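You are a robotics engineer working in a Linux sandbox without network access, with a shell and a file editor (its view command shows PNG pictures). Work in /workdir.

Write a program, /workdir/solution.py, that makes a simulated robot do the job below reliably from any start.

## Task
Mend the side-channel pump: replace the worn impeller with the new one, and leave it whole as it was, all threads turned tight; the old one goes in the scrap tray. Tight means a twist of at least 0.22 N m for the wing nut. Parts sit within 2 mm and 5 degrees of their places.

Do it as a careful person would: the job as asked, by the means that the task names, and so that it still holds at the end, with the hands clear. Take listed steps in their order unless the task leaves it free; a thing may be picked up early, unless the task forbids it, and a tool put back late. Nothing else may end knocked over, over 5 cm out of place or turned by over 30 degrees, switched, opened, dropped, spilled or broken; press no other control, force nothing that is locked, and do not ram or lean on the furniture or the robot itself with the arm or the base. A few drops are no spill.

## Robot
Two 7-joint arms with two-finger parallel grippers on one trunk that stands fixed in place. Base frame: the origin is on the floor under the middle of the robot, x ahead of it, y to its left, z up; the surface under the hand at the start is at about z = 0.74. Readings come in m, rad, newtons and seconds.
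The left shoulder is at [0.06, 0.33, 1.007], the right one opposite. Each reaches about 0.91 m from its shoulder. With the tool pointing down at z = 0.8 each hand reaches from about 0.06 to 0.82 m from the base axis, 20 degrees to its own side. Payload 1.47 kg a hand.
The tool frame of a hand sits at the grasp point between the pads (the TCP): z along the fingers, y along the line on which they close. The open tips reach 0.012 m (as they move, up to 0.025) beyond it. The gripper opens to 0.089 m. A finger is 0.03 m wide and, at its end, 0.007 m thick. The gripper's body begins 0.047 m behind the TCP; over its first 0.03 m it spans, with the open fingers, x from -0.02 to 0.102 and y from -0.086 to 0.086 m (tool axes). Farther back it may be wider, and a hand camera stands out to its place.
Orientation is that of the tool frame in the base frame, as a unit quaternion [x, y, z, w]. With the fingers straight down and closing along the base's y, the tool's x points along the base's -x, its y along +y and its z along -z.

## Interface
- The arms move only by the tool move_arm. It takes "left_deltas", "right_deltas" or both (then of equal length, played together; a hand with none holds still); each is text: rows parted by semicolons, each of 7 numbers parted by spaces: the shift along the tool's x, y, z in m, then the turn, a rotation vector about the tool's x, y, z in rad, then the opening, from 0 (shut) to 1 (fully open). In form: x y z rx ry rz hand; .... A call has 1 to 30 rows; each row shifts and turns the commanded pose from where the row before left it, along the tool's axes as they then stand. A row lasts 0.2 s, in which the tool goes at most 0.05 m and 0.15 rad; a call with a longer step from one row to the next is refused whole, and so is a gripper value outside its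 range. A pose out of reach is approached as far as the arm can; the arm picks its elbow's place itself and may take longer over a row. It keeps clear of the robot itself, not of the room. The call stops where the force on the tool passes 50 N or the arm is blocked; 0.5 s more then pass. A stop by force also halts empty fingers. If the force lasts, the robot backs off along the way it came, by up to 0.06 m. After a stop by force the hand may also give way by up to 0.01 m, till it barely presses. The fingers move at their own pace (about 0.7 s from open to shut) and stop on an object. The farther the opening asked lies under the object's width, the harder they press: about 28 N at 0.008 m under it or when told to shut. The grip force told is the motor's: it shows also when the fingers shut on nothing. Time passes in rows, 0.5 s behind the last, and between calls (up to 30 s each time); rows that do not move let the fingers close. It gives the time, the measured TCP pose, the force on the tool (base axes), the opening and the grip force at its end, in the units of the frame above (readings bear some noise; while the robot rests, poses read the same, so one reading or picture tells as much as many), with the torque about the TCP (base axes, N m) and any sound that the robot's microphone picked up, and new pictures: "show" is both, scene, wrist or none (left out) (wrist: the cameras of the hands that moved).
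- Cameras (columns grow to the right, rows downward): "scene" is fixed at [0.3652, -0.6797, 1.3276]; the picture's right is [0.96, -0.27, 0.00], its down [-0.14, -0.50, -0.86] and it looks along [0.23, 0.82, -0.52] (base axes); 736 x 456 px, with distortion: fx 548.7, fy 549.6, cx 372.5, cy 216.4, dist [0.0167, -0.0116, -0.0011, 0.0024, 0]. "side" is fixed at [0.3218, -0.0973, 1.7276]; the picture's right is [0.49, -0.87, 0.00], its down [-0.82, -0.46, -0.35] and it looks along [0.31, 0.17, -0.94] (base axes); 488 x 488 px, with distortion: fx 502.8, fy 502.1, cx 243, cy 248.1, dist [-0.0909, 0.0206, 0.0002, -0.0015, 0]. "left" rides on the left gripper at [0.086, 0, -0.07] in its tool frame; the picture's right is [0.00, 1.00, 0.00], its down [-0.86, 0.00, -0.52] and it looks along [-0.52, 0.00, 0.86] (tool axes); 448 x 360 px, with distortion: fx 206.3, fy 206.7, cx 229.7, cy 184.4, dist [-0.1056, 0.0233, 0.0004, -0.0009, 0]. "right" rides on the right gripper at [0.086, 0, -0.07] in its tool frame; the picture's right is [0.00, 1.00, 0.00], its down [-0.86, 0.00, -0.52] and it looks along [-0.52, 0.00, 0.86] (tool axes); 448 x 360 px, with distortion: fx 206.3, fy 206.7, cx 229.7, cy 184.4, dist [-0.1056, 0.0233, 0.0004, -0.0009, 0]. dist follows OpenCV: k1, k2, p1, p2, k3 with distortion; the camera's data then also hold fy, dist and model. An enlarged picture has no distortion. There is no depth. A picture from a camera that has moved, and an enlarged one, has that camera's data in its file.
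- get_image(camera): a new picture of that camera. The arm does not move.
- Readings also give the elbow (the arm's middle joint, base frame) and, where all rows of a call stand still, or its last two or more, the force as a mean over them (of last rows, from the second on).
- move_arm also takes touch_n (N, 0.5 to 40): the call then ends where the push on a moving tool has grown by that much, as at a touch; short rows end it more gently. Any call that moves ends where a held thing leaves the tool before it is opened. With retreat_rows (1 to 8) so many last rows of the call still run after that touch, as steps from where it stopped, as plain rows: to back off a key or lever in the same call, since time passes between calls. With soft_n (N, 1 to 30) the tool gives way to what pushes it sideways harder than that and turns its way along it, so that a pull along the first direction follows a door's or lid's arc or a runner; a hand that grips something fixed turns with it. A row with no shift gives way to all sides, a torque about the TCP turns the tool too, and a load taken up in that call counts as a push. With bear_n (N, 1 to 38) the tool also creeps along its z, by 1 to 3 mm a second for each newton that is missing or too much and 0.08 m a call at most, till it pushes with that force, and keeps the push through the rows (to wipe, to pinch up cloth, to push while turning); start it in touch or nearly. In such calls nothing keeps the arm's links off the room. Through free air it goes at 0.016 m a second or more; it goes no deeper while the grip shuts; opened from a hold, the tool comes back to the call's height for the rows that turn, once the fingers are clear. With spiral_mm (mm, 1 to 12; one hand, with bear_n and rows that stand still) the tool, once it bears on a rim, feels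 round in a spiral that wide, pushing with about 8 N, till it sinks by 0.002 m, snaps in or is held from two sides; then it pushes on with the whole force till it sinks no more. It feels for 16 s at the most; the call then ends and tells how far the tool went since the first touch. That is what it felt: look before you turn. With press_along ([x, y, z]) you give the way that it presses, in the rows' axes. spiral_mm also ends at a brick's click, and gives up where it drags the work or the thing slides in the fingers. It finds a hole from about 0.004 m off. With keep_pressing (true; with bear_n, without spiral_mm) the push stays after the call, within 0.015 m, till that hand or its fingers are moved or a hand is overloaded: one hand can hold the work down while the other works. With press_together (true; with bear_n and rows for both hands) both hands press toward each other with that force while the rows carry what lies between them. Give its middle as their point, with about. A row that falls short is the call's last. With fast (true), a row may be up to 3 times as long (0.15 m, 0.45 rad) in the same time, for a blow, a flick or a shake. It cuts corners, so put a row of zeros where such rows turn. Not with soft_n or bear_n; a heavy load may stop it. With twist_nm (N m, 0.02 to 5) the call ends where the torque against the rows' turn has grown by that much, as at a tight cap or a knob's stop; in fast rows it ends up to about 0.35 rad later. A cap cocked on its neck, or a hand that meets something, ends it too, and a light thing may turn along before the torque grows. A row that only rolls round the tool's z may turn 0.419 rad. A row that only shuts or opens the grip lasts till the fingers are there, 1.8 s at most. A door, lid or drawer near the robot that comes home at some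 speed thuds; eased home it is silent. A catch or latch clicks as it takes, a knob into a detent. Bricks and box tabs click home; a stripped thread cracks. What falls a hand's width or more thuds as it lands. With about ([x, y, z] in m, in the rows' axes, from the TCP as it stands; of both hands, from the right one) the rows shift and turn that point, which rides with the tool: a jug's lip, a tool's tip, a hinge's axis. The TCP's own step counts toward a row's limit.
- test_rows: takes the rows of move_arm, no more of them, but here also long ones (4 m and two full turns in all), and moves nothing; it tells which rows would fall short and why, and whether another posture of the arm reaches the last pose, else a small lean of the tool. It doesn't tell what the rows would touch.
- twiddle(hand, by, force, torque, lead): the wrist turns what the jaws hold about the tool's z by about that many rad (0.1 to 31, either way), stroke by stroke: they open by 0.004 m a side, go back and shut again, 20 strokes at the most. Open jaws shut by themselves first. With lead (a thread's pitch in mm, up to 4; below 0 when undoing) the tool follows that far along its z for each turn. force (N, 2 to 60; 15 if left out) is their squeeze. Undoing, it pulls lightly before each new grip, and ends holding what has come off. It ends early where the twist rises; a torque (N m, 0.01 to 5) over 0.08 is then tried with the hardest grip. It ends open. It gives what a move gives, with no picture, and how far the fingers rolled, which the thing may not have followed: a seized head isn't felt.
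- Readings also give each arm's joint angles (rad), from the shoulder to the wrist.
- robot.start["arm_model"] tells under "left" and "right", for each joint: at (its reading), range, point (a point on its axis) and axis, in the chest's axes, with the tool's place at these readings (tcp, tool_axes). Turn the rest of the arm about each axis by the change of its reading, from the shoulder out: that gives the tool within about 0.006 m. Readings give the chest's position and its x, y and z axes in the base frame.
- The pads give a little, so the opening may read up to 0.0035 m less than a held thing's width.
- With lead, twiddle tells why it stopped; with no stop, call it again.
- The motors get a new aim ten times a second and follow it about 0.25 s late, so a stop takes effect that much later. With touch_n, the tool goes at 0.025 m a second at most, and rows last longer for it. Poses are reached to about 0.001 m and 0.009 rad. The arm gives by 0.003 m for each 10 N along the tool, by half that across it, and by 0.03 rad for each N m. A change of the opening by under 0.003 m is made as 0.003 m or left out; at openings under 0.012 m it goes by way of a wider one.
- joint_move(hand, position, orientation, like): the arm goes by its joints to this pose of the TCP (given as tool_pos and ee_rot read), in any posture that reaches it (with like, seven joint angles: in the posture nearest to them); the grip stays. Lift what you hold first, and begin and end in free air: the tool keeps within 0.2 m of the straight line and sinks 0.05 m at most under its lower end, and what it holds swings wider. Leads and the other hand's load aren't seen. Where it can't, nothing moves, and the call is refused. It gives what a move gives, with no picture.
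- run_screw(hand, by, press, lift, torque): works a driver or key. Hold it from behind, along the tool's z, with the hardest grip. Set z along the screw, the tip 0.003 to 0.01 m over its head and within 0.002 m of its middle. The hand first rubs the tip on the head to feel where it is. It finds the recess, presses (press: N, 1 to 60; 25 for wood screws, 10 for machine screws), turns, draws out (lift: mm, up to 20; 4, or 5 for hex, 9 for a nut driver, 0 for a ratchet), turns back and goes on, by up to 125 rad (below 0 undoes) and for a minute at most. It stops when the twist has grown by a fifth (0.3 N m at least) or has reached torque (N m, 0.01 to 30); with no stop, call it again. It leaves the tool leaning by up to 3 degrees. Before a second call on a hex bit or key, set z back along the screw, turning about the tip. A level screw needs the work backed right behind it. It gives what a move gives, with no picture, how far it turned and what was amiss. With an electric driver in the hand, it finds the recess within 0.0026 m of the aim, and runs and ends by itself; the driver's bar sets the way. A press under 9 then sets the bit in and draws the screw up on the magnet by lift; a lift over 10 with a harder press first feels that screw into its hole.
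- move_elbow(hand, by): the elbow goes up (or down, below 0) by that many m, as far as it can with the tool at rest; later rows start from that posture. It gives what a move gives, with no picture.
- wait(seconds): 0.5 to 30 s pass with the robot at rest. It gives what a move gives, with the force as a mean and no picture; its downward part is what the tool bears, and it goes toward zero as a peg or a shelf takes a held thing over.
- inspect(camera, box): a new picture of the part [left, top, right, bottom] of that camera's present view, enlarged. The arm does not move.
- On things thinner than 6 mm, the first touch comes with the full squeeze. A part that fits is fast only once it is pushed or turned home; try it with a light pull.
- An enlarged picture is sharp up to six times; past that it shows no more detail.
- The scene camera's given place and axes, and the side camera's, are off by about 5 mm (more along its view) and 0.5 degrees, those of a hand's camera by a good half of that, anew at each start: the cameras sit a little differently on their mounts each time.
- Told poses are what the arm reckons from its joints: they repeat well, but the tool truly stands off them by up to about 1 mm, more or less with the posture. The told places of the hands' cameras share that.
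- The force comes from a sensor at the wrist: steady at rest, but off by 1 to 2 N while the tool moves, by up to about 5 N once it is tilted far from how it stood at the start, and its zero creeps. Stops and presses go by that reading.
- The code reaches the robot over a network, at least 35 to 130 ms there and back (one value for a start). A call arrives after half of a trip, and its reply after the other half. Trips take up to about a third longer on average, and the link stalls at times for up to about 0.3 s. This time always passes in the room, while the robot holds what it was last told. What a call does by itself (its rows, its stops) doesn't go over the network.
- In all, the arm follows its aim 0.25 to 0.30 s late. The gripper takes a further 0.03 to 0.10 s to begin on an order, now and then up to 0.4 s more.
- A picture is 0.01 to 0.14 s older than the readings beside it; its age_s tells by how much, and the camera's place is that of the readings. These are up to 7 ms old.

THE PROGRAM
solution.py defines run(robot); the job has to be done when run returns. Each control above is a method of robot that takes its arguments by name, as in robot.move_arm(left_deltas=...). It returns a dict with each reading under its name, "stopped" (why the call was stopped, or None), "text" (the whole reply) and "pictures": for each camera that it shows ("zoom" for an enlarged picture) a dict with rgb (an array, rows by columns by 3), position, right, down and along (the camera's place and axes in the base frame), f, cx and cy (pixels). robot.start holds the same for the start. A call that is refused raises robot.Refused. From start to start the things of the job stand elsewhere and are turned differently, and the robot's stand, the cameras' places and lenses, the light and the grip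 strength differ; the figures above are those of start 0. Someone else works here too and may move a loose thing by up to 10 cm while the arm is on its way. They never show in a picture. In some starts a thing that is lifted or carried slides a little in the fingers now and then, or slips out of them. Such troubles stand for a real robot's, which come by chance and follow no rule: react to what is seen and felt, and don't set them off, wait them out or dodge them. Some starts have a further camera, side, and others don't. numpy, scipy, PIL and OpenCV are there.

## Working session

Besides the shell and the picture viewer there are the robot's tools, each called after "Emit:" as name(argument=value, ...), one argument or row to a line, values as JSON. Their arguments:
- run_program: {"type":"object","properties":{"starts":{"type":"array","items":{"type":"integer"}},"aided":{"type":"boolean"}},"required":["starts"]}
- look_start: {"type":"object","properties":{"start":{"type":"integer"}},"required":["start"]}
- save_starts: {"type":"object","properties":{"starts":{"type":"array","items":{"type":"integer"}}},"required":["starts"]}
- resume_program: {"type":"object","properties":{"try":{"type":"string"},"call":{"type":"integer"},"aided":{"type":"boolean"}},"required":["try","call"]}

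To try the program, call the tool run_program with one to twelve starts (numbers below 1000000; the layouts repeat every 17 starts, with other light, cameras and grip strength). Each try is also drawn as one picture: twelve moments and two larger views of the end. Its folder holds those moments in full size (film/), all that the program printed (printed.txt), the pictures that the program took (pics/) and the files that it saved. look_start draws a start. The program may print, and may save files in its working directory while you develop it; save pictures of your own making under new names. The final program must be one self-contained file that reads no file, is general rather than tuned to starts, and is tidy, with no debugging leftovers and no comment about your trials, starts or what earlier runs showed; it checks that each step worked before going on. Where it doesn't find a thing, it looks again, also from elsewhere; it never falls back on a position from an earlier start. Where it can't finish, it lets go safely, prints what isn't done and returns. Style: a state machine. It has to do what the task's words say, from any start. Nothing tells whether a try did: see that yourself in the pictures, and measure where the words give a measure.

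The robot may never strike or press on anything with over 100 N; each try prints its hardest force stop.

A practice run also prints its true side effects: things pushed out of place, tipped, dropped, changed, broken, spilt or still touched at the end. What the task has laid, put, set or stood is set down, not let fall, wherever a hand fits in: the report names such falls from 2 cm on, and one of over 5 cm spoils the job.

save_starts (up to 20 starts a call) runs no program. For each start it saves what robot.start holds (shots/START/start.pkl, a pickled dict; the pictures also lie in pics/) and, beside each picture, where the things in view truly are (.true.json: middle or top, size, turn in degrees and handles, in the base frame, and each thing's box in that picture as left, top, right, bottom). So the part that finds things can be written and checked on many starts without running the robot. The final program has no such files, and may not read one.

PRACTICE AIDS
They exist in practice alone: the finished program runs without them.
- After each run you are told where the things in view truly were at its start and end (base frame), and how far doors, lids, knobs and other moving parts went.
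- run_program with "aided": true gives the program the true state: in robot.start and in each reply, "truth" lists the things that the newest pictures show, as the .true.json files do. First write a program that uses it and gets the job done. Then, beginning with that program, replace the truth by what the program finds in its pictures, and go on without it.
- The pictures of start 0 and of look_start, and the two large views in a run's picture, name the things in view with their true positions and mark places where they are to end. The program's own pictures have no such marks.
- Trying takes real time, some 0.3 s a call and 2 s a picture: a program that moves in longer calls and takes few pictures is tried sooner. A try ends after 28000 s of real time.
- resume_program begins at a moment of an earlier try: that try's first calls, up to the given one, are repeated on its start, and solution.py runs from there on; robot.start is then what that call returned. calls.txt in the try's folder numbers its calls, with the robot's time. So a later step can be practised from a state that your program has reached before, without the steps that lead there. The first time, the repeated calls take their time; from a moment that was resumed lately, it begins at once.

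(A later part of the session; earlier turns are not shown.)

```bash
cd /workdir && cat src/e_bench.py
```

```text
# ---------------------------------------------------------------- the things on the bench

class Grip:
    """A way to hold a part, in mm and degrees. The jaws close to `width` on the part's axis at the
    height z, turned by `yaw` about that axis and by `pitch` about their own line, which brings the
    camera up. The fingers stand `slide` to the camera's side of that point and reach `past` it.
    """

    def __init__(self, width, z, yaw, pitch=0, slide=0, past=0):
        self.width = width * MM
        self.tool = (pointing((0, 0, z * MM), yaw * DEG) @ pose(turn=(0, pitch * DEG, 0))
                     @ pose((slide * MM, 0, past * MM - fingertip(self.width))))
        # A pitched part has to be put down and taken anew; the further from upright, the worse.
        self.detour = bool(pitch) + 2 * abs(pitch * DEG - np.clip(pitch * DEG, 0, MOST_PITCH))


def boss_grips(width, z, yaws=range(0, 360, 10)):
    """Grips of a round boss from above, with the fingertips at the height z; the straight ones first."""
    return [Grip(width, z + 9 * abs(math.sin(pitch * DEG)), yaw, pitch, 6 * np.sign(pitch))
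            for pitch in (0, 12, -12, 24, -24) for yaw in yaws]


IMPELLER_GRIPS = (boss_grips(24, 16)
                  + [Grip(24, 29.5, yaw, pitch, 0, 6) for yaw in range(0, 360, 15) for pitch in (90, -90)]
                  + [Grip(62.5, 6.7, yaw, pitch, 0, 6) for yaw in range(15, 360, 30)
                     for pitch in (45, 70, 125, 145, 160, -45, -160)])
NUT_GRIPS = (boss_grips(17, 2.5, (0, 180))
             + [Grip(17, 5, yaw, pitch, 8 * np.sign(pitch), 3) for yaw in (0, 180) for pitch in (60, 90, -60, -90)]
             + [Grip(38.8, 16, yaw, *way) for yaw in (90, 270)
                for way in ((107, -4, 2.3), (119, 0, 3.5), (135, 7, 2), (-119, 0, 3.5),
                            *((pitch, 0, 5) for pitch in (-80, -45, -12, 12, 35, 60, 80, 160)))])


class Thing:
    """Something on the bench, with the pose in which it was last seen or left."""

    def __init__(self, name, shape, period, tint, tint_spread):
        self.name, self.shape, self.period = name, shape, period * DEG
        self.tint, self.tint_spread = np.array(tint), np.array(tint_spread)
        self.at = self.seat = None
        self.tilts = ()

    def has_tint(self, tints):
        return np.linalg.norm((tints - self.tint) / self.tint_spread, axis=-1) < 1

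    def turns(self, at):
        """The pose at all the turns about the vertical that look different."""
        middle = pose(apply(at, self.shape.middle) if tilt(at) > 4 * DEG else at[:3, 3])
        return [middle @ level(yaw=yaw) @ inverse(middle) @ at
                for yaw in np.arange(0, (2 * math.pi if tilt(at) > 4 * DEG else self.period) - 1e-6, 6 * DEG)]

    def tumbles(self, place, floor):
        """Poses over a place, all round, in which the thing may have come to lie on a floor."""
        poses = []
        for angle, roll in itertools.product(self.tilts, np.arange(6) * self.period / 6):
            lying = pose(turn=(angle * DEG, 0, 0)) @ level(yaw=roll) @ pose(-self.shape.middle)
            middle = (*place[:2], floor - self.shape.lowest(lying))
            poses += [level(middle, yaw * DEG) @ lying for yaw in range(0, 360, 12)]
        return poses

    def seen_at(self, at):
        """Note a pose, as the one of its look-alikes that is turned least from the last."""
        if self.at is not None:
            alikes = [at @ level(yaw=yaw) for yaw in np.arange(0, 2 * math.pi - 1e-6, self.period)]
            at = min(alikes, key=lambda alike: np.linalg.norm(turn_between(self.at, alike)))
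        self.at = at

    def in_line(self, at):
        """Whether a pose is on the axis of the thing's seat in the pump."""
        return self.seat is not None and apart(at, self.seat) < 3 * MM and tilt(at) < 4 * DEG


class Part(Thing):
    """A part of the pump. Its foot meets a stud or the shaft at the height `entry`; `tilts` are
    the angles by which it may lie tipped after a fall.
    """

    def __init__(self, *thing, grips, entry, tilts):
        super().__init__(*thing)
        self.grips, self.entry, self.tilts = grips, BENCH + entry * MM, tilts

    def seated(self):
        return self.in_line(self.at) and abs(self.at[2, 3] - self.seat[2, 3]) < 2.5 * MM

    def below(self, at):
        """Where to look first for the part, once it has left the fingers at this pose."""
        return level((*at[:2, 3], self.seat[2, 3] if self.in_line(at) else BENCH), heading(at))


# ---------------------------------------------------------------- finding, taking and putting down

REST = np.array((0.58, 0.48))
LOOKOUT_Z = BENCH + 0.23
LOOKOUTS = np.array([(0.56, 0.10), (0.46, -0.05), (0.46, 0.32), (0.62, 0.32), (0.46, -0.25), (0.62, -0.22)])
PUMP_TILES = [(x, y, 0.04) for x in (-0.04, 0.04) for y in (-0.07, 0, 0.07)]
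PUMP_FLOORS = BENCH + np.array([7, 33, 59]) * MM


class Bench:
    """The two hands and the things they work on."""

    def __init__(self, robot):
        self.hands = [Hand(robot, "left"), Hand(robot, "right")]
        self.worker = self.chosen = self.hands[0]
        orange, grey = ((0.80, -0.92), (0.25, 0.40)), ((0.25, 0.03), (0.15, 0.18))
        self.pump = Thing("pump", CLOSED_PUMP, 360, *orange)
        self.tray = Thing("scrap tray", TRAY_SHAPE, 180, (1.30, -0.07), (0.50, 0.25))
        lid = dict(entry=STUD_TOP, tilts=(6, 18, 32, 48))
        self.cover = Part("cover", COVER_SHAPE, 180, *orange, grips=boss_grips(36, 21.5), **lid)
        self.plate = Part("port plate", PLATE_SHAPE, 180, *grey, grips=boss_grips(42, 8), **lid)
        wheel = dict(grips=IMPELLER_GRIPS, entry=SHAFT_TOP, tilts=(10, 35, 60, 90, 143, 175))
        self.worn = Part("worn impeller", IMPELLER_SHAPE, 60, (0.46, -0.18), (0.20, 0.22), **wheel)
        self.new = Part("new impeller", IMPELLER_SHAPE, 60, (0.46, -0.83), (0.20, 0.38), **wheel)
        self.nuts = [Part("wing nut", NUT_SHAPE, 180, *grey, grips=NUT_GRIPS, entry=STUD_TOP,
                          tilts=(10, 35, 62, 90, 119, 150)) for _ in STUDS]
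        self.things = [self.pump, self.tray, self.cover, self.plate, self.worn, self.new, *self.nuts]
        self.overviews = []
        self.misses = []

    # ---- sharing the work

    @staticmethod
    def rest(hand):
        """Move a hand out of the way, to its own side."""
        place = REST * (1, hand.sign)
        if np.linalg.norm(hand.tool[:2, 3] - place) > 0.02:
            hand.travel(hand.over(place, LOOKOUT_Z, hand.easy_wind()))
        if hand.contorted():
            hand.take_posture(hand.tool)

    def hand_for(self, place, z=TRAVEL_Z):
        """The hand for a place: the worker at the pump, else the chosen one if it reaches, else the nearer."""
        if self.pump.at is not None and np.linalg.norm(self.pump.at[:2, 3] - place[:2]) < 0.1:
            return self.worker
        if self.chosen.reaches(self.chosen.over(place, z)):
            return self.chosen
        return min(self.hands, key=lambda hand: np.linalg.norm(hand.shoulder[:2] - place[:2]))

    def use(self, hand):
        for other in self.hands:
            if other is not hand or (hand.contorted() and not hand.part):
                self.rest(other)
        return hand

    # ---- what lies where

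    def others(self, thing):
        return [other for other in self.things if other is not thing and other.at is not None]

    def scenery(self, thing):
        return [(other.shape, other.at) for other in self.others(thing)]

    def in_tray(self, at):
        return self.tray.at is not None and (abs((inverse(self.tray.at) @ at)[:2, 3]) < (0.056, 0.066)).all()

    def at_pump(self, part, at):
        """Whether a pose puts a part on the pump or close by it."""
        return part.shape.gap(at, self.pump.shape, self.pump.at) < 0.01

    def is_another(self, thing, at):
        """Whether a pose is that of the other nut."""
        return thing in self.nuts and any(np.linalg.norm(at[:3, 3] - nut.at[:3, 3]) < 0.012
                                          for nut in self.others(thing) if nut in self.nuts)

    # ---- finding

    def hover(self, place, z=TRAVEL_Z, wind=None):
        """Bring an empty, open hand over a place, rolled as little as it takes to see well."""
        hand = self.use(self.hand_for(place, z))
        if wind is None:
            wind = EASY_WIND if hand.wound() < math.pi else 2 * math.pi - EASY_WIND
        hand.travel(hand.over(place, z, wind), FULL_OPENING)
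        return hand

    def close_views(self, thing, near):
        """Close pictures of a pose, one at a time, first from the side on which the least is in the way."""
        middle = apply(near, thing.shape.middle)
        z = max(TRAVEL_Z, middle[2] + 1.3 * thing.shape.radius)
        hand = self.hand_for(middle, z)

        def bother(wind):
            tool = hand.over(middle, z, wind)
            seen = in_sight(apply(near, thing.shape.core), (tool @ hand.camera)[:3, 3], self.scenery(thing))
            return abs(wind - hand.wound()) + 2 * self.strain(hand, tool) - 20 * seen.mean()

        for wind in sorted(np.array([35, 125, 235, 325]) * DEG, key=bother):
            yield self.hover(middle, z, wind).look(middle, thing.shape.radius + 0.015)

    def sight(self, thing, near):
        """Look closely for a thing near a pose. Note its pose and tell True if it is there."""
        shape, views = thing.shape, self.close_views(thing, near)
        view = next(views)
        at = view.recognise(thing, near, 0.02, LOOSE, [max(BENCH, shape.lowest(near))])
        if view.likeness(thing, at) < GOOD_MATCH or self.is_another(thing, at):
            return False
        floor = BENCH + (4 * MM if thing is not self.tray and self.in_tray(at) else 0)
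        if tilt(at) < 4 * DEG and abs(at[2, 3] - floor) < 6 * MM:
            foot = view.on_plane(view.project(at[:3, 3])[0], floor)
            at = fit([view], shape, level(foot, heading(at)), STANDING)
        elif not thing.in_line(at):
            second = next(views)
            at = fit([view, second], shape, at, LOOSE, reaches=(16, 12, 8, 5, 3, 2, 1.5))
            if view.match(shape, at) + second.match(shape, at) < 2 * GOOD_MATCH - 0.1:
                return False
            if abs(shape.lowest(at) - floor) < 5 * MM:
                at = lifted(at, floor - shape.lowest(at))
        thing.seen_at(at)
        return True

    def overlook(self, place):
        """Take a wide picture from high over a place; returns the hand that took it."""
        hand = self.hover(place, LOOKOUT_Z)
        self.overviews.append(hand.look())
        return hand

    def within_reach(self, place):
        return place[0] > 0.2 and any(hand.lean_needed(hand.over(place, LOOKOUT_Z)) < 35 * DEG for hand in self.hands)

    def patches(self, thing):
        """Places in the last wide picture that have the thing's colour and aren't those of other things."""
        view = self.overviews[-1]
        places = (view.on_plane(pixel, BENCH + thing.shape.middle[2]) for pixel in view.patches(thing))
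        return itertools.islice((place for place in places if self.within_reach(place)
                                 and in_sight(place[None], view.eye, view.screens + self.scenery(thing))[0]), 5)

    def spots(self, thing, hand, places, floors=(BENCH,)):
        """The poses at which the thing seems to lie round these places, the likeliest first."""
        found = []
        for place in places:
            view = hand.look(place, thing.shape.radius + 0.03)
            foot = view.on_plane(view.project(place)[0], floors[0] + thing.shape.middle[2])
            at = view.recognise(thing, level((*foot[:2], floors[0])), 0.04, STANDING, floors)
            if self.within_reach(at[:3, 3]) and not self.is_another(thing, at):
                found.append((view.likeness(thing, at), at))
                if found[-1][0] > SURE_MATCH:
                    break
        return [at for likeness, at in sorted(found, key=lambda pair: -pair[0]) if likeness > POOR_MATCH]

    def search(self, thing, start):
        """Poses at which the thing may lie: round a start, on the pump, and from one lookout after the other."""
        hand = self.overlook(np.array([min(start[0], 0.62), start[1]]))
        yield from self.spots(thing, hand, self.patches(thing))
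        if thing.tilts and thing.at is not None:
            tiles = sorted(apply(self.pump.at, PUMP_TILES), key=lambda tile: np.linalg.norm(tile - start))
            for wind in (35 * DEG, 215 * DEG):
                yield from self.spots(thing, self.hover(self.pump.at[:3, 3], BENCH + 0.18, wind), tiles, PUMP_FLOORS)
        for place in sorted(LOOKOUTS, key=lambda place: np.linalg.norm(place - start[:2])):
            hand = self.overlook(place)
            yield from self.spots(thing, hand, self.patches(thing))

    def locate(self, thing):
        """Find a thing: where it was last, or else round about."""
        if thing.at is not None and self.sight(thing, thing.at):
            return
        start = self.worker.tool if thing.at is None else thing.at
        if not any(self.sight(thing, at) for at in self.search(thing, start[:3, 3])):
            raise Trouble(f"the {thing.name} wasn't found")

    @staticmethod
    def measure_in_hand(hand):
        """See how the held part lies in the fingers."""
        part, tool = hand.part, hand.tool
        guess = tool @ hand.held
        view = hand.look(apply(guess, part.shape.middle), part.shape.radius + 0.004)
        at = fit([view], part.shape, guess, IN_JAWS, tool)
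        if view.match(part.shape, at) < SURE_MATCH:
            swings = [tool @ nudged(hand.held, np.array([0, 0, slide * MM, 0, swing * DEG, spin * DEG]))
                      for slide in (0, 5) for swing in range(-24, 25, 8) for spin in (-10, 0, 10)]
            fits = [fit([view], part.shape, swing, IN_JAWS, tool) for swing in view.sweep(part.shape, swings, 0.01)]
            at = max([at, *fits], key=lambda at: view.match(part.shape, at))
        if part.shape is IMPELLER_SHAPE:
            at = max((at, at @ level(yaw=30 * DEG)), key=lambda at: view.match(BORE_SHAPE, at))
        if view.match(part.shape, at) < POOR_MATCH:
            return False
        hand.held = inverse(tool) @ at
        return True

    # ---- taking

    def gaps(self, tool, opening, part):
        """How near the gripper comes to the things other than the part."""
        gripper = gripper_shape(round(opening, 3))
        return np.array([gripper.gap(tool, *other) for other in self.scenery(part)])

    @staticmethod
    def strain(hand, tool):
        """How far a pose is from the easy ones, which keep the camera on the robot's side."""
        wind = hand.wind(tool)
        if not LEAST_WIND < wind < MOST_WIND:
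            return 1000.0
        return abs(min(wind, 2 * math.pi - wind) - EASY_WIND)

    def best_grip(self, hand, part, goal):
        """The grip, and the play of the open jaws, that suit how the part lies and where it is to go."""

        def cost(option):
            grip, play = option
            tool = part.at @ grip.tool
            if slant(tool) > MOST_SLANT:
                return math.inf
            gaps = self.gaps(tool, grip.width + play, part) / MM
            sunk = max(0.0, BENCH - gripper_shape(round(grip.width, 3)).lowest(tool)) / MM
            misses = sum(apart(tool, miss) < 0.015 and np.linalg.norm(turn_between(tool, miss)) < 0.4
                         for miss in self.misses)
            return (grip.detour + 1.5 * slant(tool) + 8 * hand.lean_needed(tool) + 3 * misses - 80 * play
                    + 0.2 * (np.maximum(0, 7 - gaps) ** 2).sum() + sunk ** 2
                    + self.strain(hand, tool) + 0.15 * abs(hand.wind(tool) - hand.wound())
                    + (0 if goal is None else min(self.strain(hand, goal @ grip.tool), 4)))

        best = min(itertools.product(part.grips, (0.020, 0.010)), key=cost)
        if cost(best) > 500:
            raise Trouble(f"the {part.name} can't be gripped as it lies")
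        return best

    def take(self, part, goal=None):
        """Grip a part that has just been seen, and lift it. Returns the hand."""
        hand = self.use(self.hand_for(part.at[:3, 3]))
        grip, play = self.best_grip(hand, part, goal)
        tool = part.at @ grip.tool
        self.misses.append(tool)
        tool = lifted(hand.leant_out(tool), 0.015 * hand.lean_needed(tool))
        before = hand.aloft(tool @ pose((0, 0, min(-0.02, (TRAVEL_Z - tool[2, 3]) / tool[2, 2]))))
        hand.travel(before, grip.width + play)
        if hand.move(tool, 0.005, touch_n=6) and hand.tool[2, 3] > tool[2, 3] + 3 * MM:
            hand.move(before)
            raise Trouble(f"the fingers met something on their way to the {part.name}")
        hand.set_jaws(0.0)
        if abs(hand.opening - grip.width) > 4 * MM:
            hand.set_jaws(grip.width + play)
            hand.move(before)
            raise Trouble(f"the fingers didn't close on the {part.name}")
        hand.part, hand.held = part, inverse(hand.tool) @ part.at
        hand.held[1, 3] = 0
        self.lift_off(hand)
        self.misses.clear()
        return hand

    def lift_off(self, hand):
        """If the held part is at the pump, draw it straight up, clear of the studs or the shaft."""
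        part = hand.part
        if not self.at_pump(part, hand.tool @ hand.held):
            return
        goal = lifted(hand.tool, max(0.0, part.entry + 4 * MM - hand.lowest(hand.tool)))
        for _ in range(4):
            if not hand.move(hand.leant_out(goal), 0.005, touch_n=15):
                return
            hand.shift(np.array([*np.clip(0.2 * MM * hand.force[:2], -MM, MM), -MM]))
            goal[:2, 3] = hand.tool[:2, 3]
        hand.release()
        raise Trouble(f"the {part.name} sticks")

    # ---- putting down

    def free_spots(self, hand, hands):
        """Bare pieces of bench that suit the held part and that these hands reach, from the pump outward."""
        part = hand.part
        room = max(0.03, float(np.linalg.norm(part.shape.corners[:, :2], axis=1).max())) + 0.028
        spots = np.array([(x, y, BENCH) for x in np.arange(0.33, self.pump.at[0, 3], 0.015)
                          for y in np.arange(-0.3, 0.5, 0.015)])
        for shape, at in self.scenery(part):
            spots = spots[shape.clearance(apply(inverse(at), spots + 0.005 * UP)) > room]
        disc = np.vstack([ring(share * (room - 0.005), 0, sides=16) for share in (0.2, 0.5, 0.75, 1)])
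        tried = []
        for spot in sorted(spots, key=lambda spot: np.linalg.norm(spot - self.pump.at[:3, 3] + (0.05, 0, 0))):
            tool = hand.standing(spot)
            if (all(other.reaches(other.over(spot, TRAVEL_Z + 0.08)) for other in hands) and hand.reaches(tool)
                    and all(np.linalg.norm(spot - other) > room for other in tried)
                    and self.gaps(tool, hand.opening + 0.02, part).min() > 0.012
                    and any(view.shows_bare_bench(spot + disc) for view in self.overviews)):
                tried.append(spot)
                yield spot

    @staticmethod
    def set_down(hand, place):
        """Lower the held part onto a place and let it go; tell False if something is in the way."""
        tool = hand.leant_out(hand.standing(place))
        tool = lifted(tool, place[2] - hand.lowest(tool))
        hand.travel(tool)
        hand.move(hand.leant_out(lifted(tool, 0.042)), 0.02)
        hand.move(lifted(tool, -0.008), 0.005, touch_n=3)
        if hand.tool[2, 3] > tool[2, 3] + 0.010:
            return False
        hand.release()
        return True

    def park(self, hand, taker=None):
        """Put the held part down on a free piece of the bench, where another hand may take it over."""
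        spots = self.free_spots(hand, [hand, taker or hand])
        if not any(self.set_down(hand, spot) for spot in itertools.islice(spots, 4)):
            raise Trouble(f"the {hand.part.name} couldn't be put down")

    def bring(self, part, hand, goal=None):
        """Get a part that has just been seen squarely into this hand, by way of the bench if need be."""
        self.chosen = hand
        for _ in range(5):
            holder = self.take(part, goal if self.hand_for(part.at[:3, 3]) is hand else None)
            if holder is hand and hand.askew() < 5 * DEG:
                return
            self.park(holder, hand)
            self.locate(part)
        raise Trouble(f"the {part.name} can't be got squarely into the {hand.side} hand")
```

```bash
cd /workdir && cat src/f_job.py
```

```text
# ---------------------------------------------------------------- the job

TIGHT = 0.42          # N m, well over the 0.22 N m that is asked
RAMP = 0.7            # N m for each rad that a nut is turned on once it bears on the cover
FREE_RUN = 5.7 * MM   # how far a nut that has just taken can be run down without meeting the cover
NUT_OPENING = 0.047   # lets the wings pass between the pads
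HUB_GRIP, WING_GRIP = (2.5 * MM, 17 * MM), (13 * MM, 4 * MM)   # height of the tips, width in the jaws
UNDO, SCREW_ON = -1, 1
TRIES = 8


class State(enum.Enum):
    """The steps of the job, in their order."""
    SURVEY = "find the pump, the tray and the new impeller"
    CALIBRATE = "measure the pump and the hand's camera"
    UNDO_NUTS = "take the wing nuts off"
    LIFT_COVER = "take the cover off"
    LIFT_PLATE = "take the port plate off"
    SCRAP_WORN = "put the worn impeller in the scrap tray"
    FIT_NEW = "put the new impeller on the shaft"
    FIT_PLATE = "put the port plate back"
    FIT_COVER = "put the cover back"
    RUN_NUTS_ON = "screw the wing nuts on"
    TIGHTEN = "tighten the wing nuts"
    DONE = "done"


class Repair:
    """The state machine. A state ends in the next one, or raises Trouble and is entered again;
    each one starts from what it sees, so that it picks up after a slip or a moved thing.
    """

    def __init__(self, robot):
        self.robot = robot
        self.bench = Bench(robot)
        self.state = State.SURVEY
        self.nuts_left = []

    @property
    def hand(self):
        return self.bench.worker

    def run(self):
        troubles = 0
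        while self.state is not State.DONE and troubles < TRIES:
            self.bench.chosen = self.hand
            try:
                following = getattr(self, self.state.name.lower())()
                if following is not self.state:
                    print(f"done: {self.state.value}")
                self.state, troubles = following, 0
            except (Trouble, self.robot.Refused) as trouble:
                print(f"trouble: {trouble}")
                troubles += 1
                self.empty_hands()
        for hand in self.bench.hands:
            self.attempt(self.bench.rest, hand)
        if self.state is not State.DONE:
            steps = list(State)
            print("not done:", "; ".join(step.value for step in steps[steps.index(self.state):-1]))

    def attempt(self, action, *arguments, **options):
        try:
            action(*arguments, **options)
        except (Trouble, self.robot.Refused) as trouble:
            print(f"trouble: {trouble}")

    def empty_hands(self):
        """Put down what is held, and loosen the fingers."""
        for hand in self.bench.hands:
            if hand.part:
                self.attempt(self.bench.lift_off, hand)
            if hand.part:
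                self.attempt(self.bench.park, hand)
            if hand.part:
                self.attempt(hand.move, lifted(hand.tool, BENCH - hand.tool[2, 3]), 0.01, touch_n=4)
            if hand.part:
                hand.let_go()
            if hand.jaws == 0:
                self.attempt(hand.set_jaws, max(NUT_OPENING, hand.opening + 0.015))

    def with_each_nut(self, action, state, following):
        """Deal with one more nut; go on to the following state after the last."""
        self.nuts_left = self.nuts_left or list(self.bench.nuts)
        action(self.nuts_left[0])
        self.nuts_left.pop(0)
        return state if self.nuts_left else following

    # ---- the states

    def survey(self):
        bench = self.bench
        left, right = bench.hands
        self.attempt(right.take_posture, right.over(REST * (1, -1), LOOKOUT_Z))
        left.take_posture(left.over(LOOKOUTS[0], LOOKOUT_Z))
        for place in LOOKOUTS[:3]:
            hand = bench.overlook(place)
            for thing in (bench.pump, bench.new, bench.tray):
                if thing.at is None:
                    thing.at = next(iter(bench.spots(thing, hand, bench.patches(thing))), None)
        bench.locate(bench.pump)
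        bench.worker = min(bench.hands, key=lambda hand: np.linalg.norm(hand.shoulder - bench.pump.at[:3, 3]))
        return State.CALIBRATE

    def calibrate(self):
        """Fit the camera's mount to pictures of the pump from all round, then place the seats."""
        bench, pump = self.bench, self.bench.pump
        middle = apply(pump.at, CLOSED_PUMP.middle)
        self.hand.mount, views, poses = np.zeros(6), [], []
        for rise, wind in ((0.07, 35), (0, 35), (0, 125), (0, 215), (0.07, 215), (0, 305)):
            view = bench.hover(middle, TRAVEL_Z + rise, wind * DEG).look(middle, 0.075)
            at = view.best_fit(CLOSED_PUMP, [pump.at], 0.015, STANDING)
            views.append(view)
            poses.append(at)
        mount, at = fit_mount(views, CLOSED_PUMP, poses)
        if min(view.match(CLOSED_PUMP, at) for view in views) < GOOD_MATCH:
            bench.locate(pump)
            raise Trouble("the pictures of the pump don't agree")
        self.hand.mount = mount
        pump.at, pump.shape = level((*at[:2, 3], BENCH), heading(at)), OPEN_PUMP
        for part, z in ((bench.cover, COVER_Z), (bench.plate, PLATE_Z), (bench.worn, IMPELLER_Z)):
            part.at = part.seat = lifted(pump.at, z * MM)
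        for nut, y in zip(bench.nuts, STUDS):
            nut.at = pump.at @ level((0, y * MM, NUT_Z * MM))
        return State.UNDO_NUTS

    def undo_nuts(self):
        return self.with_each_nut(self.take_nut_off, State.UNDO_NUTS, State.LIFT_COVER)

    def lift_cover(self):
        self.bench.locate(self.bench.cover)
        self.put_aside(self.bench.cover)
        return State.LIFT_PLATE

    def lift_plate(self):
        self.bench.locate(self.bench.plate)
        self.put_aside(self.bench.plate)
        return State.SCRAP_WORN

    def scrap_worn(self):
        bench, worn, tray = self.bench, self.bench.worn, self.bench.tray
        if tray.at is None:
            bench.locate(tray)
        hand = bench.chosen = bench.hand_for(tray.at[:3, 3])
        bench.locate(worn)
        if not bench.in_tray(worn.at):
            bench.bring(worn, hand)
            self.lay_in_tray(hand)
            bench.locate(worn)
        if not bench.in_tray(worn.at):
            raise Trouble("the worn impeller isn't in the tray")
        return State.FIT_NEW

    def fit_new(self):
        if self.bench.new.seat is None:
            self.measure_shaft()
        self.put_in(self.bench.new)
        return State.FIT_PLATE

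    def fit_plate(self):
        self.put_in(self.bench.plate)
        return State.FIT_COVER

    def fit_cover(self):
        self.put_in(self.bench.cover)
        return State.RUN_NUTS_ON

    def run_nuts_on(self):
        return self.with_each_nut(self.run_nut_on, State.RUN_NUTS_ON, State.TIGHTEN)

    def tighten(self):
        return self.with_each_nut(self.tighten_nut, State.TIGHTEN, State.DONE)

    # ---- cover, plate and impellers

    def put_aside(self, part):
        """Put a part that has just been seen on the bench, unless it stands there already."""
        bench = self.bench
        if part.at[2, 3] > BENCH + MM or tilt(part.at) > 4 * DEG or bench.at_pump(part, part.at):
            bench.park(bench.take(part), self.hand)

    def lay_in_tray(self, hand):
        """Look at the tray past the held part, and set that down in its middle."""
        bench, tray = self.bench, self.bench.tray
        middle = apply(tray.at, TRAY_SHAPE.middle)
        hand.travel(hand.over(middle, BENCH + 0.17, hand.easy_wind()))
        view = hand.look(middle, 0.19, past_part=True)
        guesses = [pose((x, y, 0)) @ at for at in tray.turns(tray.at) for x in (-0.06, 0, 0.06) for y in (-0.06, 0, 0.06)]
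        at = view.best_fit(TRAY_SHAPE, guesses, 0.04, STANDING)
        tray.at = at if view.likeness(tray, at) > POOR_MATCH else None
        if tray.at is None or not bench.set_down(hand, tray.at[:3, 3] + 4 * MM * UP):
            tray.at = None
            raise Trouble("the tray isn't where it was")

    def measure_shaft(self):
        """See that the housing is empty, and which way the shaft's flats stand."""
        bench, pump = self.bench, self.bench.pump
        top = apply(pump.at, SHAFT_SHAPE.middle)
        view = bench.hover(top).look(top, 0.02)
        at = view.best_fit(SHAFT_SHAPE, bench.new.turns(pump.at), 0.003, STANDING)
        if view.match(SHAFT_SHAPE, at) < GOOD_MATCH:
            raise Trouble("the bare shaft isn't seen")
        bench.new.seat = level(pump.at[:3, 3] + IMPELLER_Z * MM * UP, heading(at))

    def put_in(self, part):
        bench = self.bench
        bench.locate(part)
        if not part.seated():
            bench.bring(part, self.hand, None if part is bench.new else part.seat)
            self.insert(part)
            bench.locate(part)
        if not part.seated():
            raise Trouble(f"the {part.name} doesn't sit in its place")

    def line_up(self, seat, height):
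        """Hold the part on a seat's axis, its foot at this height."""
        hand = self.hand
        hand.settle(lifted(seat, height - seat[2, 3]) @ inverse(hand.held))

    def check_hold(self):
        if not self.bench.measure_in_hand(self.hand) or self.hand.askew() > 7 * DEG:
            raise Trouble(f"the {self.hand.part.name} lies badly in the fingers")

    def insert(self, part):
        """Lower the held part over the studs or the shaft onto its seat, and let it go."""
        hand = self.hand

        def nearest_seat():
            if part is not self.bench.new:
                return part.seat
            return min((part.seat @ level(yaw=k * part.period) for k in range(6)),
                       key=lambda seat: self.bench.strain(hand, seat @ inverse(hand.held))
                       + 0.3 * abs(hand.wind(seat @ inverse(hand.held)) - hand.wound()))

        hand.travel(nearest_seat() @ inverse(hand.held))
        for feel_round in (False, False, True):
            self.check_hold()
            self.line_up(nearest_seat(), part.entry + 3 * MM)
            if self.lower(part, feel_round):
                return hand.release()
            self.bench.lift_off(hand)
        raise Trouble(f"the {part.name} doesn't go in")

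    def lower(self, part, feel_round):
        """Go down, giving way to sideways pushes; tell whether the part came to its seat."""
        hand = self.hand

        def gap():
            return (hand.tool @ hand.held)[2, 3] - part.seat[2, 3]

        unloaded = hand.force
        for push in (6, 9, 12):
            hand.move(lifted(hand.tool, -gap() - 5 * MM), 0.003, touch_n=push)
            if gap() < 2.5 * MM:
                return True
            hand.shift(np.zeros(3))
            hand.shift(np.array([*np.clip(0.25 * MM * (hand.force - unloaded)[:2], -MM, MM), 0]))
        if feel_round:
            hand.play([hand.row()] * 3, bear_n=10, spiral_mm=3)
        return gap() < 2.5 * MM

    # ---- the wing nuts

    def see_on_stud(self, nut):
        """Look for a nut on its stud, and tell whether it is there. The first look places the stud."""
        if nut.seat is not None and not nut.in_line(nut.at):
            return False
        middle = apply(nut.at, NUT_SHAPE.middle)
        view = self.bench.hover(middle).look(middle, 0.028)
        if nut.seat is None:
            at = view.best_fit(NUT_SHAPE, nut.turns(nut.at), 0.004, STANDING)
        else:
            seen = view.best_fit(NUT_SHAPE, nut.turns(nut.at), 0.008, LOOSE)
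            at = fit([view], NUT_SHAPE, level((*nut.seat[:2, 3], seen[2, 3]), heading(seen)), ON_STUD)
        if view.match(NUT_SHAPE, at) < GOOD_MATCH:
            return False
        nut.at = level(at[:3, 3], heading(at))
        if nut.seat is None:
            nut.seat = nut.at
        return True

    def wind_left(self, wind, way):
        """How far the wrist can still roll from this wind, the given way."""
        return wind - LEAST_WIND if way * self.hand.sign > 0 else MOST_WIND - wind

    def reach_for(self, nut, grip, way):
        """Bring the open fingers round a nut on its stud, rolled back for a long stroke.
        Returns the rows that take out the last error and shut them.
        """
        hand = self.hand
        tools = [nut.at @ pointing((0, 0, grip[0] + fingertip(grip[1])), yaw) for yaw in (0, math.pi)]
        tool = max(tools, key=lambda tool: self.wind_left(hand.wind(tool), way)
                   if LEAST_WIND - 2 * DEG < hand.wind(tool) < MOST_WIND + 2 * DEG else 0)
        hand.jaws = NUT_OPENING
        hand.play([hand.row()] + hand.rows_to_roll(hand.sign * (hand.wound() - hand.wind(tool))))
        if np.linalg.norm(hand.tool[:3, 3] - tool[:3, 3]) > 0.015:
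            hand.move(tool, 0.015)
        rows = hand.rows_to(tool, 0.015)
        hand.jaws = 0.0
        return rows + [hand.row()], hand.wind(tool)

    def note_turn(self, nut, angle):
        """Follow a turn of the nut in the fingers, which is positive when it is screwed on."""
        z = max(nut.seat[2, 3], nut.at[2, 3] - PITCH * angle / (2 * math.pi))
        nut.at = level((*nut.seat[:2, 3], z), heading(self.hand.tool))

    def check_grip(self, grip):
        if abs(self.hand.opening - grip[1]) > 4 * MM:
            raise Trouble("the fingers didn't close on the wing nut")

    def stroke(self, nut, grip, way):
        """Give a nut half a turn, or as much of it as the wrist can, and keep hold."""
        hand = self.hand
        rows, wind = self.reach_for(nut, grip, way)
        angle = way * min(math.pi, self.wind_left(wind, way))
        jammed = hand.play(rows + hand.rows_to_roll(angle, PITCH * angle / (2 * math.pi)), touch_n=20)
        self.check_grip(grip)
        self.note_turn(nut, hand.sign * (wind - hand.wound()))
        if jammed:
            raise Trouble("a wing nut doesn't turn freely")

    def comes_off(self, nut):
        """Pull lightly at the nut in the fingers. If the thread holds it, ease off again."""
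        hand = self.hand
        height, force = hand.tool[2, 3], hand.force[2]
        hand.shift(4 * MM * UP)
        if hand.tool[2, 3] > height + 1.5 * MM and hand.force[2] > force - 2.5:
            if not hand.part:
                hand.part, hand.held = nut, inverse(nut.grips[0].tool)
            return True
        hand.play([hand.row((0, 0, 4 * MM))])
        return False

    def take_nut_off(self, nut):
        if not self.see_on_stud(nut):
            if nut.seat is None:
                raise Trouble("a wing nut isn't seen on its stud")
            self.bench.locate(nut)
        if not nut.in_line(nut.at):
            return self.put_aside(nut)
        if nut.seated():
            self.stroke(nut, WING_GRIP, UNDO)
        for _ in range(20):
            self.stroke(nut, HUB_GRIP, UNDO)
            if nut.at[2, 3] > nut.entry - 2 * MM and self.comes_off(nut):
                return self.bench.park(self.hand)
        raise Trouble("a wing nut doesn't come off")

    def start_thread(self, nut):
        """Set the held nut on its stud and turn it until a light pull shows that the thread took."""
        hand = self.hand
        wind = LEAST_WIND + 200 * DEG if hand.sign > 0 else MOST_WIND - 200 * DEG
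        hand.travel(hand.over(nut.seat[:3, 3], wind=wind))
        for dx, dy in ((0, 0), (0, 0), (1, 0), (-1, 0), (0, 1), (0, -1)):
            self.check_hold()
            place = nut.seat[:3, 3] + (dx * MM, dy * MM, 0)
            self.line_up(hand.upright(place, wind), nut.entry + 3 * MM)
            hand.move(lifted(hand.tool, -8 * MM), 0.0015, touch_n=3)
            foot = hand.tool @ hand.held
            turning = [foot @ level((0, 0, -PITCH * angle / (2 * math.pi)), -angle) @ inverse(hand.held)
                       for angle in np.linspace(0, 200 * DEG, 26)]
            hand.play([hand.row((0, 0, 1.2 * MM))] + hand.rows_along(turning), twist_nm=0.25)
            if not self.comes_off(nut):
                hand.let_go()
                nut.at = level(nut.seat[:3, 3] + (FREE_RUN + 0.6 * MM) * UP, heading(nut.at))
                return
        raise Trouble("a wing nut's thread doesn't take")

    def run_nut_on(self, nut):
        """Screw a nut down until it is just short of the cover."""
        hand = self.hand
        if not self.see_on_stud(nut):
            self.bench.locate(nut)
        if nut.in_line(nut.at):
            hand.play(self.reach_for(nut, HUB_GRIP, SCREW_ON)[0])
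            self.check_grip(HUB_GRIP)
            self.comes_off(nut)
        else:
            self.bench.bring(nut, hand)
        free_run = nut.at[2, 3] - nut.seat[2, 3] - 1.5 * MM
        if hand.part:
            self.start_thread(nut)
            free_run = FREE_RUN
        for _ in range(int(free_run / (PITCH / 2))):
            self.stroke(nut, WING_GRIP, SCREW_ON)
        hand.set_jaws(NUT_OPENING)

    def turn_tight(self, nut):
        """Turn a nut by its wings, in ever smaller steps, until it is tight or the wrist goes no further.
        Returns the twist that the wrist feels.
        """
        hand = self.hand
        rows, wind = self.reach_for(nut, WING_GRIP, SCREW_ON)
        unloaded = hand.read("wrist_torque")[2]
        hand.play(rows)
        self.check_grip(WING_GRIP)
        twist, step = 0.0, 3 * DEG
        while twist < TIGHT and step < self.wind_left(hand.wound(), SCREW_ON) and hand.opening < 0.008:
            hand.play(hand.rows_to_roll(step, PITCH * step / (2 * math.pi), 0.15))
            twist = hand.read("wrist_torque")[2] - unloaded
            if twist > TIGHT - 0.1:
                twist = hand.twist(4) - unloaded
            step = max(4 * DEG, (TIGHT - max(0.0, twist)) / RAMP)
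        self.note_turn(nut, hand.sign * (wind - hand.wound()))
        hand.set_jaws(NUT_OPENING)
        return twist

    def tighten_nut(self, nut):
        if not self.see_on_stud(nut):
            raise Trouble("a wing nut isn't seen on its stud")
        for _ in range(8):
            twist = self.turn_tight(nut)
            if twist >= TIGHT:
                break
        if twist < 0.75 * TIGHT:
            raise Trouble("a wing nut doesn't get tight")
        if not (self.see_on_stud(nut) and nut.seated()):
            raise Trouble("a wing nut isn't down on the cover")
        print(f"a wing nut is tight at {twist:.2f} N m")


def run(robot):
    Repair(robot).run()
```

```bash
cd /workdir; cat dev/tail.py; cat dev/res.py; cat dev/dig.sh; cat tmp/cfg.py; cat tmp/v.py; nproc; free -g
```

```text
# ================= dev logging
import pickle, os, time as _time, inspect as _insp
np.set_printoptions(precision=2, suppress=True, linewidth=200)
DEV = dict(n=0, views=0, t0=_time.time(), truth={})
def _fmt(at): return 'None' if at is None else f'{(at[:3,3]*1e3).round(1)} y{heading(at)/DEG:.1f} t{tilt(at)/DEG:.1f}'
import sys as _sys
def _who():
    f = _sys._getframe(2); out = []
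    while f and len(out) < 3:
        if f.f_code.co_name not in ('new', 'move', '<lambda>', 'attempt', '<genexpr>', '_inject'): out.append(f.f_code.co_name)
        f = f.f_back
    return '<'.join(out[:2])
class _Robot:
    def __init__(s, r): s.r = r; s.Refused = r.Refused; s.start = r.start
    def __getattr__(s, name):
        f = getattr(s.r, name)
        def call(**kw):
            DEV['n'] += 1; out = f(**kw); DEV['last'] = out; DEV['time'] = out.get('time', DEV.get('time'))
            if 'truth' in out and name == 'inspect': DEV['truth'] = out['truth']
            if name == 'inspect': DEV['pic'] = out['pictures']['zoom']
            extra = [l for l in out['text'].split('\n') if not l.startswith(('stops so far','time','left_','right_','chest','left joints','right joints','zoom'))]
            extra = [e for e in extra if 'as was asked' not in e]
            if name in ('joint_move', 'move_elbow'): print('      *', DEV['n'], name, kw['hand'], np.array(out[kw['hand']+'_joint angles']))
            if extra and name != 'inspect': print('      !', DEV['n'], name, [e.split('; the commanded')[0][:150] for e in extra])
            return out
        return call
def _wrap(cls, name, after):
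    old = getattr(cls, name)
    def new(self, *a, **k):
        r = old(self, *a, **k); after(self, r, *a, **k); return r
    setattr(cls, name, new)
def _play(h, r, rows, **k):
    t = h.tool; y, lean = yaw_and_lean(t)
    print(f"    #{DEV['n']} {DEV['time']} {h.side[0]} {_who()} n{len(rows)} p{(t[:3,3]*1e3).round(1)} u{h.wound()/DEG:.1f} l{np.linalg.norm(lean)/DEG:.1f} F{h.force} Tz{h.read('wrist_torque')[2]} w{h.opening*1e3:.1f} e{h.elbow_swing()*1e3:.0f} j{h.read('joint angles')[:3].round(1)}", 'STOP' if r else '')
_wrap(Hand, 'play', _play)
def _look(h, v, *a, **k):
    DEV['views'] += 1; v.id = DEV['views']; p = dict(DEV['pic']); t = h.tool
    p.update(tcp=t[:3,3], R=t[:3,:3], w=h.opening, mount=h.mount, bench=h.bench_tint, truth=DEV['truth'] or None)
    pickle.dump(p, open(f'v{v.id:03d}.pkl', 'wb')); print(f"   view {v.id} #{DEV['n']} {h.side} {_who()} j{h.read('joint angles')}")
_wrap(Hand, 'look', _look)
_names = {id(v): k for k, v in list(globals().items()) if isinstance(v, Shape)}
def _match(v, r, shape, at):
    if _sys._getframe(2).f_code.co_name not in ('<lambda>', 'likeness') and not DEV.get('quiet'): print(f"     match v{getattr(v,'id',0)} {_names.get(id(shape))} {_fmt(at)} = {r:.2f}")
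_wrap(View, 'match', _match)
def _like(v, r, thing, at):
    t = v.tints_at(apply(at, thing.shape.core))
    tr = [(x['centre'], x['yaw'], x['tilt']) for x in (DEV['truth'] or []) if 'centre' in x and thing.name in x['name']]
    print(f"     like v{v.id} {thing.name} {_fmt(at)} = {r:.2f} (m {v.match(thing.shape, at):.2f} share {thing.has_tint(t).mean() if len(t) else 0:.2f} tint {np.median(t,0) if len(t) else 0})", tr or '')
_mih = Bench.measure_in_hand
def _inhand(hand):
    r = _mih(hand); print('     IN HAND', r, hand.part.name, (hand.held[:3,3]*1e3).round(2), 'askew %.1f' % (hand.askew()/DEG)); return r
Bench.measure_in_hand = staticmethod(_inhand)
def _tr(thing): return [(x['centre'], x['yaw'], x['tilt']) for x in (DEV['truth'] or []) if 'centre' in x and thing.name in x['name']]
def _sight(b, r, thing, near): print('   SIGHT', thing.name, r, *((_fmt(thing.at), 'mid', (apply(thing.at, thing.shape.middle)*1e3).round(1), 'low %.1f' % (thing.shape.lowest(thing.at)*1e3)) if r else ()), _tr(thing))
_wrap(Bench, 'sight', _sight)
def _grip(b, r, hand, part, goal):
    g, play = r; t = part.at @ g.tool; h = inverse(g.tool)
    print(f'   GRIP {part.name} {hand.side} w{g.width*1e3:.0f} pitch {math.atan2(h[0,2], -h[2,2])/DEG:.0f} play {play*1e3:.0f} slant {slant(t)/DEG:.0f} wind {hand.wind(t)/DEG:.0f} lean {hand.lean_needed(t)/DEG:.0f} gap {b.gaps(t, g.width+play, part).min()*1e3:.1f}')
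_wrap(Bench, 'best_grip', _grip)
def _rec(v, r, thing, near, *a, **k):
    DEV['quiet'] = True; l = v.likeness(thing, r); print(f"     recog v{v.id} {thing.name} {_fmt(r)} = {l:.2f} (m {v.match(thing.shape, r):.2f})"); DEV['quiet'] = False
_wrap(View, 'recognise', _rec)
# injected drops
import random, zlib
_play0 = Hand.play
def _inject(h, rows, **k):
    p = globals().get('DROP_P', {}).get(h.part.name if h.part else None, 0)
    if p and 'rng' not in DEV: DEV['rng'] = random.Random(zlib.crc32(h.lens['rgb'].tobytes()) + globals().get('DROP_SEED', 0)); DEV['dropped'] = set()
    key = (id(h.part), DEV.get('state'))
    far = p and np.linalg.norm(np.array(rows)[:, :2].sum(0)) > 0.05 and not k and key not in DEV['dropped'] and h.askew() < 0.3
    if far and DEV['rng'].random() < p:
        DEV['dropped'].add(key); i = DEV['rng'].randrange(len(rows)); w = (h.opening + 0.012) / FULL_OPENING
        rows = rows[:i] + [(*r[:6], w) for r in rows[i:i + 3]]; print(f'   INJECT {h.part.name} row {i}')
        part = h.part; h.part = None; _play0(h, rows); h.part = part
        raise Trouble(f'the {h.let_go().name} slipped out of the fingers (injected)')
    return _play0(h, rows, **k)
Hand.play = _inject
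def _cal(s, r): print('   MOUNT', s.hand.mount*1e3, _fmt(s.bench.pump.at))
_wrap(Repair, 'calibrate', _cal)
def _tw(h, r, n): print(f'     twist {n} {r:.3f}')
_wrap(Hand, 'twist', _tw)
def _snap(rep, tag):
    b = rep.bench
    st = dict(things=[(t.at, getattr(t, 'seat', None)) for t in b.things], hands=[(h.mount, h.bench_tint) for h in b.hands], worker=b.hands.index(b.worker), nuts=[b.nuts.index(n) for n in rep.nuts_left], overviews=[v.id for v in b.overviews], pump_open=b.pump.shape is OPEN_PUMP, state=tag, n=DEV['n'], views=DEV['views'])
    pickle.dump(st, open(f"state_{DEV['n']:04d}_{tag}.pkl", 'wb'))
for _s in list(State)[:-1]:
    def _mk(name):
        old = getattr(Repair, name)
        def new(self):
            if name == globals().get('STOP_AT'): return State.DONE
            print(f"== {name} call {DEV['n']} t={DEV.get('time')} real {_time.time()-DEV['t0']:.0f}"); _snap(self, name); DEV['state'] = name; return old(self)
        setattr(Repair, name, new)
    _mk(_s.name.lower())
RESUME = globals().get('RESUME')
def _resume(r):
    st, views = pickle.loads(RESUME)
    start = r.r.wait(seconds=0.5); start['pictures'] = {s: r.r.get_image(camera=s)['pictures'][s] for s in ('left', 'right')}
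    r.start = start; rep = Repair(r); b = rep.bench; DEV['n'] = st['n'] + 3; DEV['views'] = st['views']
    for t, (at, seat) in zip(b.things, st['things']):
        t.at = at
        if isinstance(t, Part): t.seat = seat
    for h, (m, bt) in zip(b.hands, st['hands']): h.mount, h.bench_tint, h.jaws = m, bt, h.opening
    b.worker = b.hands[st['worker']]; rep.nuts_left = [b.nuts[i] for i in st['nuts']]
    if st.get('pump_open', True): b.pump.shape = OPEN_PUMP
    for i, p in views.items():
        T = np.eye(4); T[:3,:3] = p['R']; T[:3,3] = p['tcp']
        v = View(p, p['mount'], [(gripper_shape(round(p['w'], 3)), T)], p['bench']); v.id = i; b.overviews.append(v); pickle.dump(p, open(f'v{i:03d}.pkl', 'wb'))
    rep.state = State[st['state'].upper()]
    return rep
def run(robot):
    r = _Robot(robot); rep = _resume(r) if RESUME else Repair(r)
    rep.run(); print('END', DEV['n'], DEV['time'], 'real', round(_time.time()-DEV['t0']))
# python dev/res.py runs/NNN_startS CALL [stop_state] -> builds solution.py resuming from that snapshot
import sys,glob,pickle,os,subprocess
d,n=sys.argv[1],int(sys.argv[2])
f=sorted(glob.glob(f'{d}/state_{n:04d}_*.pkl'),key=os.path.getmtime)[-1]; st=pickle.load(open(f,'rb'))
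ids=st['overviews'] if st['overviews'] and isinstance(st['overviews'][0],int) else [1]
views={i:pickle.load(open(f'{d}/v{i:03d}.pkl','rb')) for i in ids}
open('tmp/resume.py','w').write(f'\nRESUME = {pickle.dumps((st,views))!r}\n'+(f'STOP_AT = {sys.argv[3]!r}\n' if len(sys.argv)>3 else ''))
print(f); subprocess.run(['./build.sh','tmp/resume.py','dev/tail.py']+os.environ.get('EXTRA','').split())
#!/bin/bash
# digest of a run: events only
grep -E "^==|trouble|INJECT|GRIP|SIGHT|thud|IN HAND|tight at|END|not done|Error|stopped" runs/$1/printed.txt | grep -v "out of reach, appr" | sed -E 's/ +/ /g; s/ real [0-9]+//; s/ mid \[[^]]*\]//; s/the fingers //' | cut -c1-${2:-150}

DROP_P = {'wing nut': 0.4, 'cover': 0.4, 'port plate': 0.4, 'worn impeller': 0.35, 'new impeller': 0.5}
TRIES = 4
exec(open('/workdir/dev/off.py').read())
run=sys.argv[1]; ids=[int(a) for a in sys.argv[3:]]
sheet([draw(lv(f'{run}/v{i:03d}')[0],[],gain=1.3) for i in ids],int(sys.argv[2]))
2
               total        used        free      shared  buff/cache   available
Mem:               3           0           3           0           0           3
Swap:              0           0           0
```

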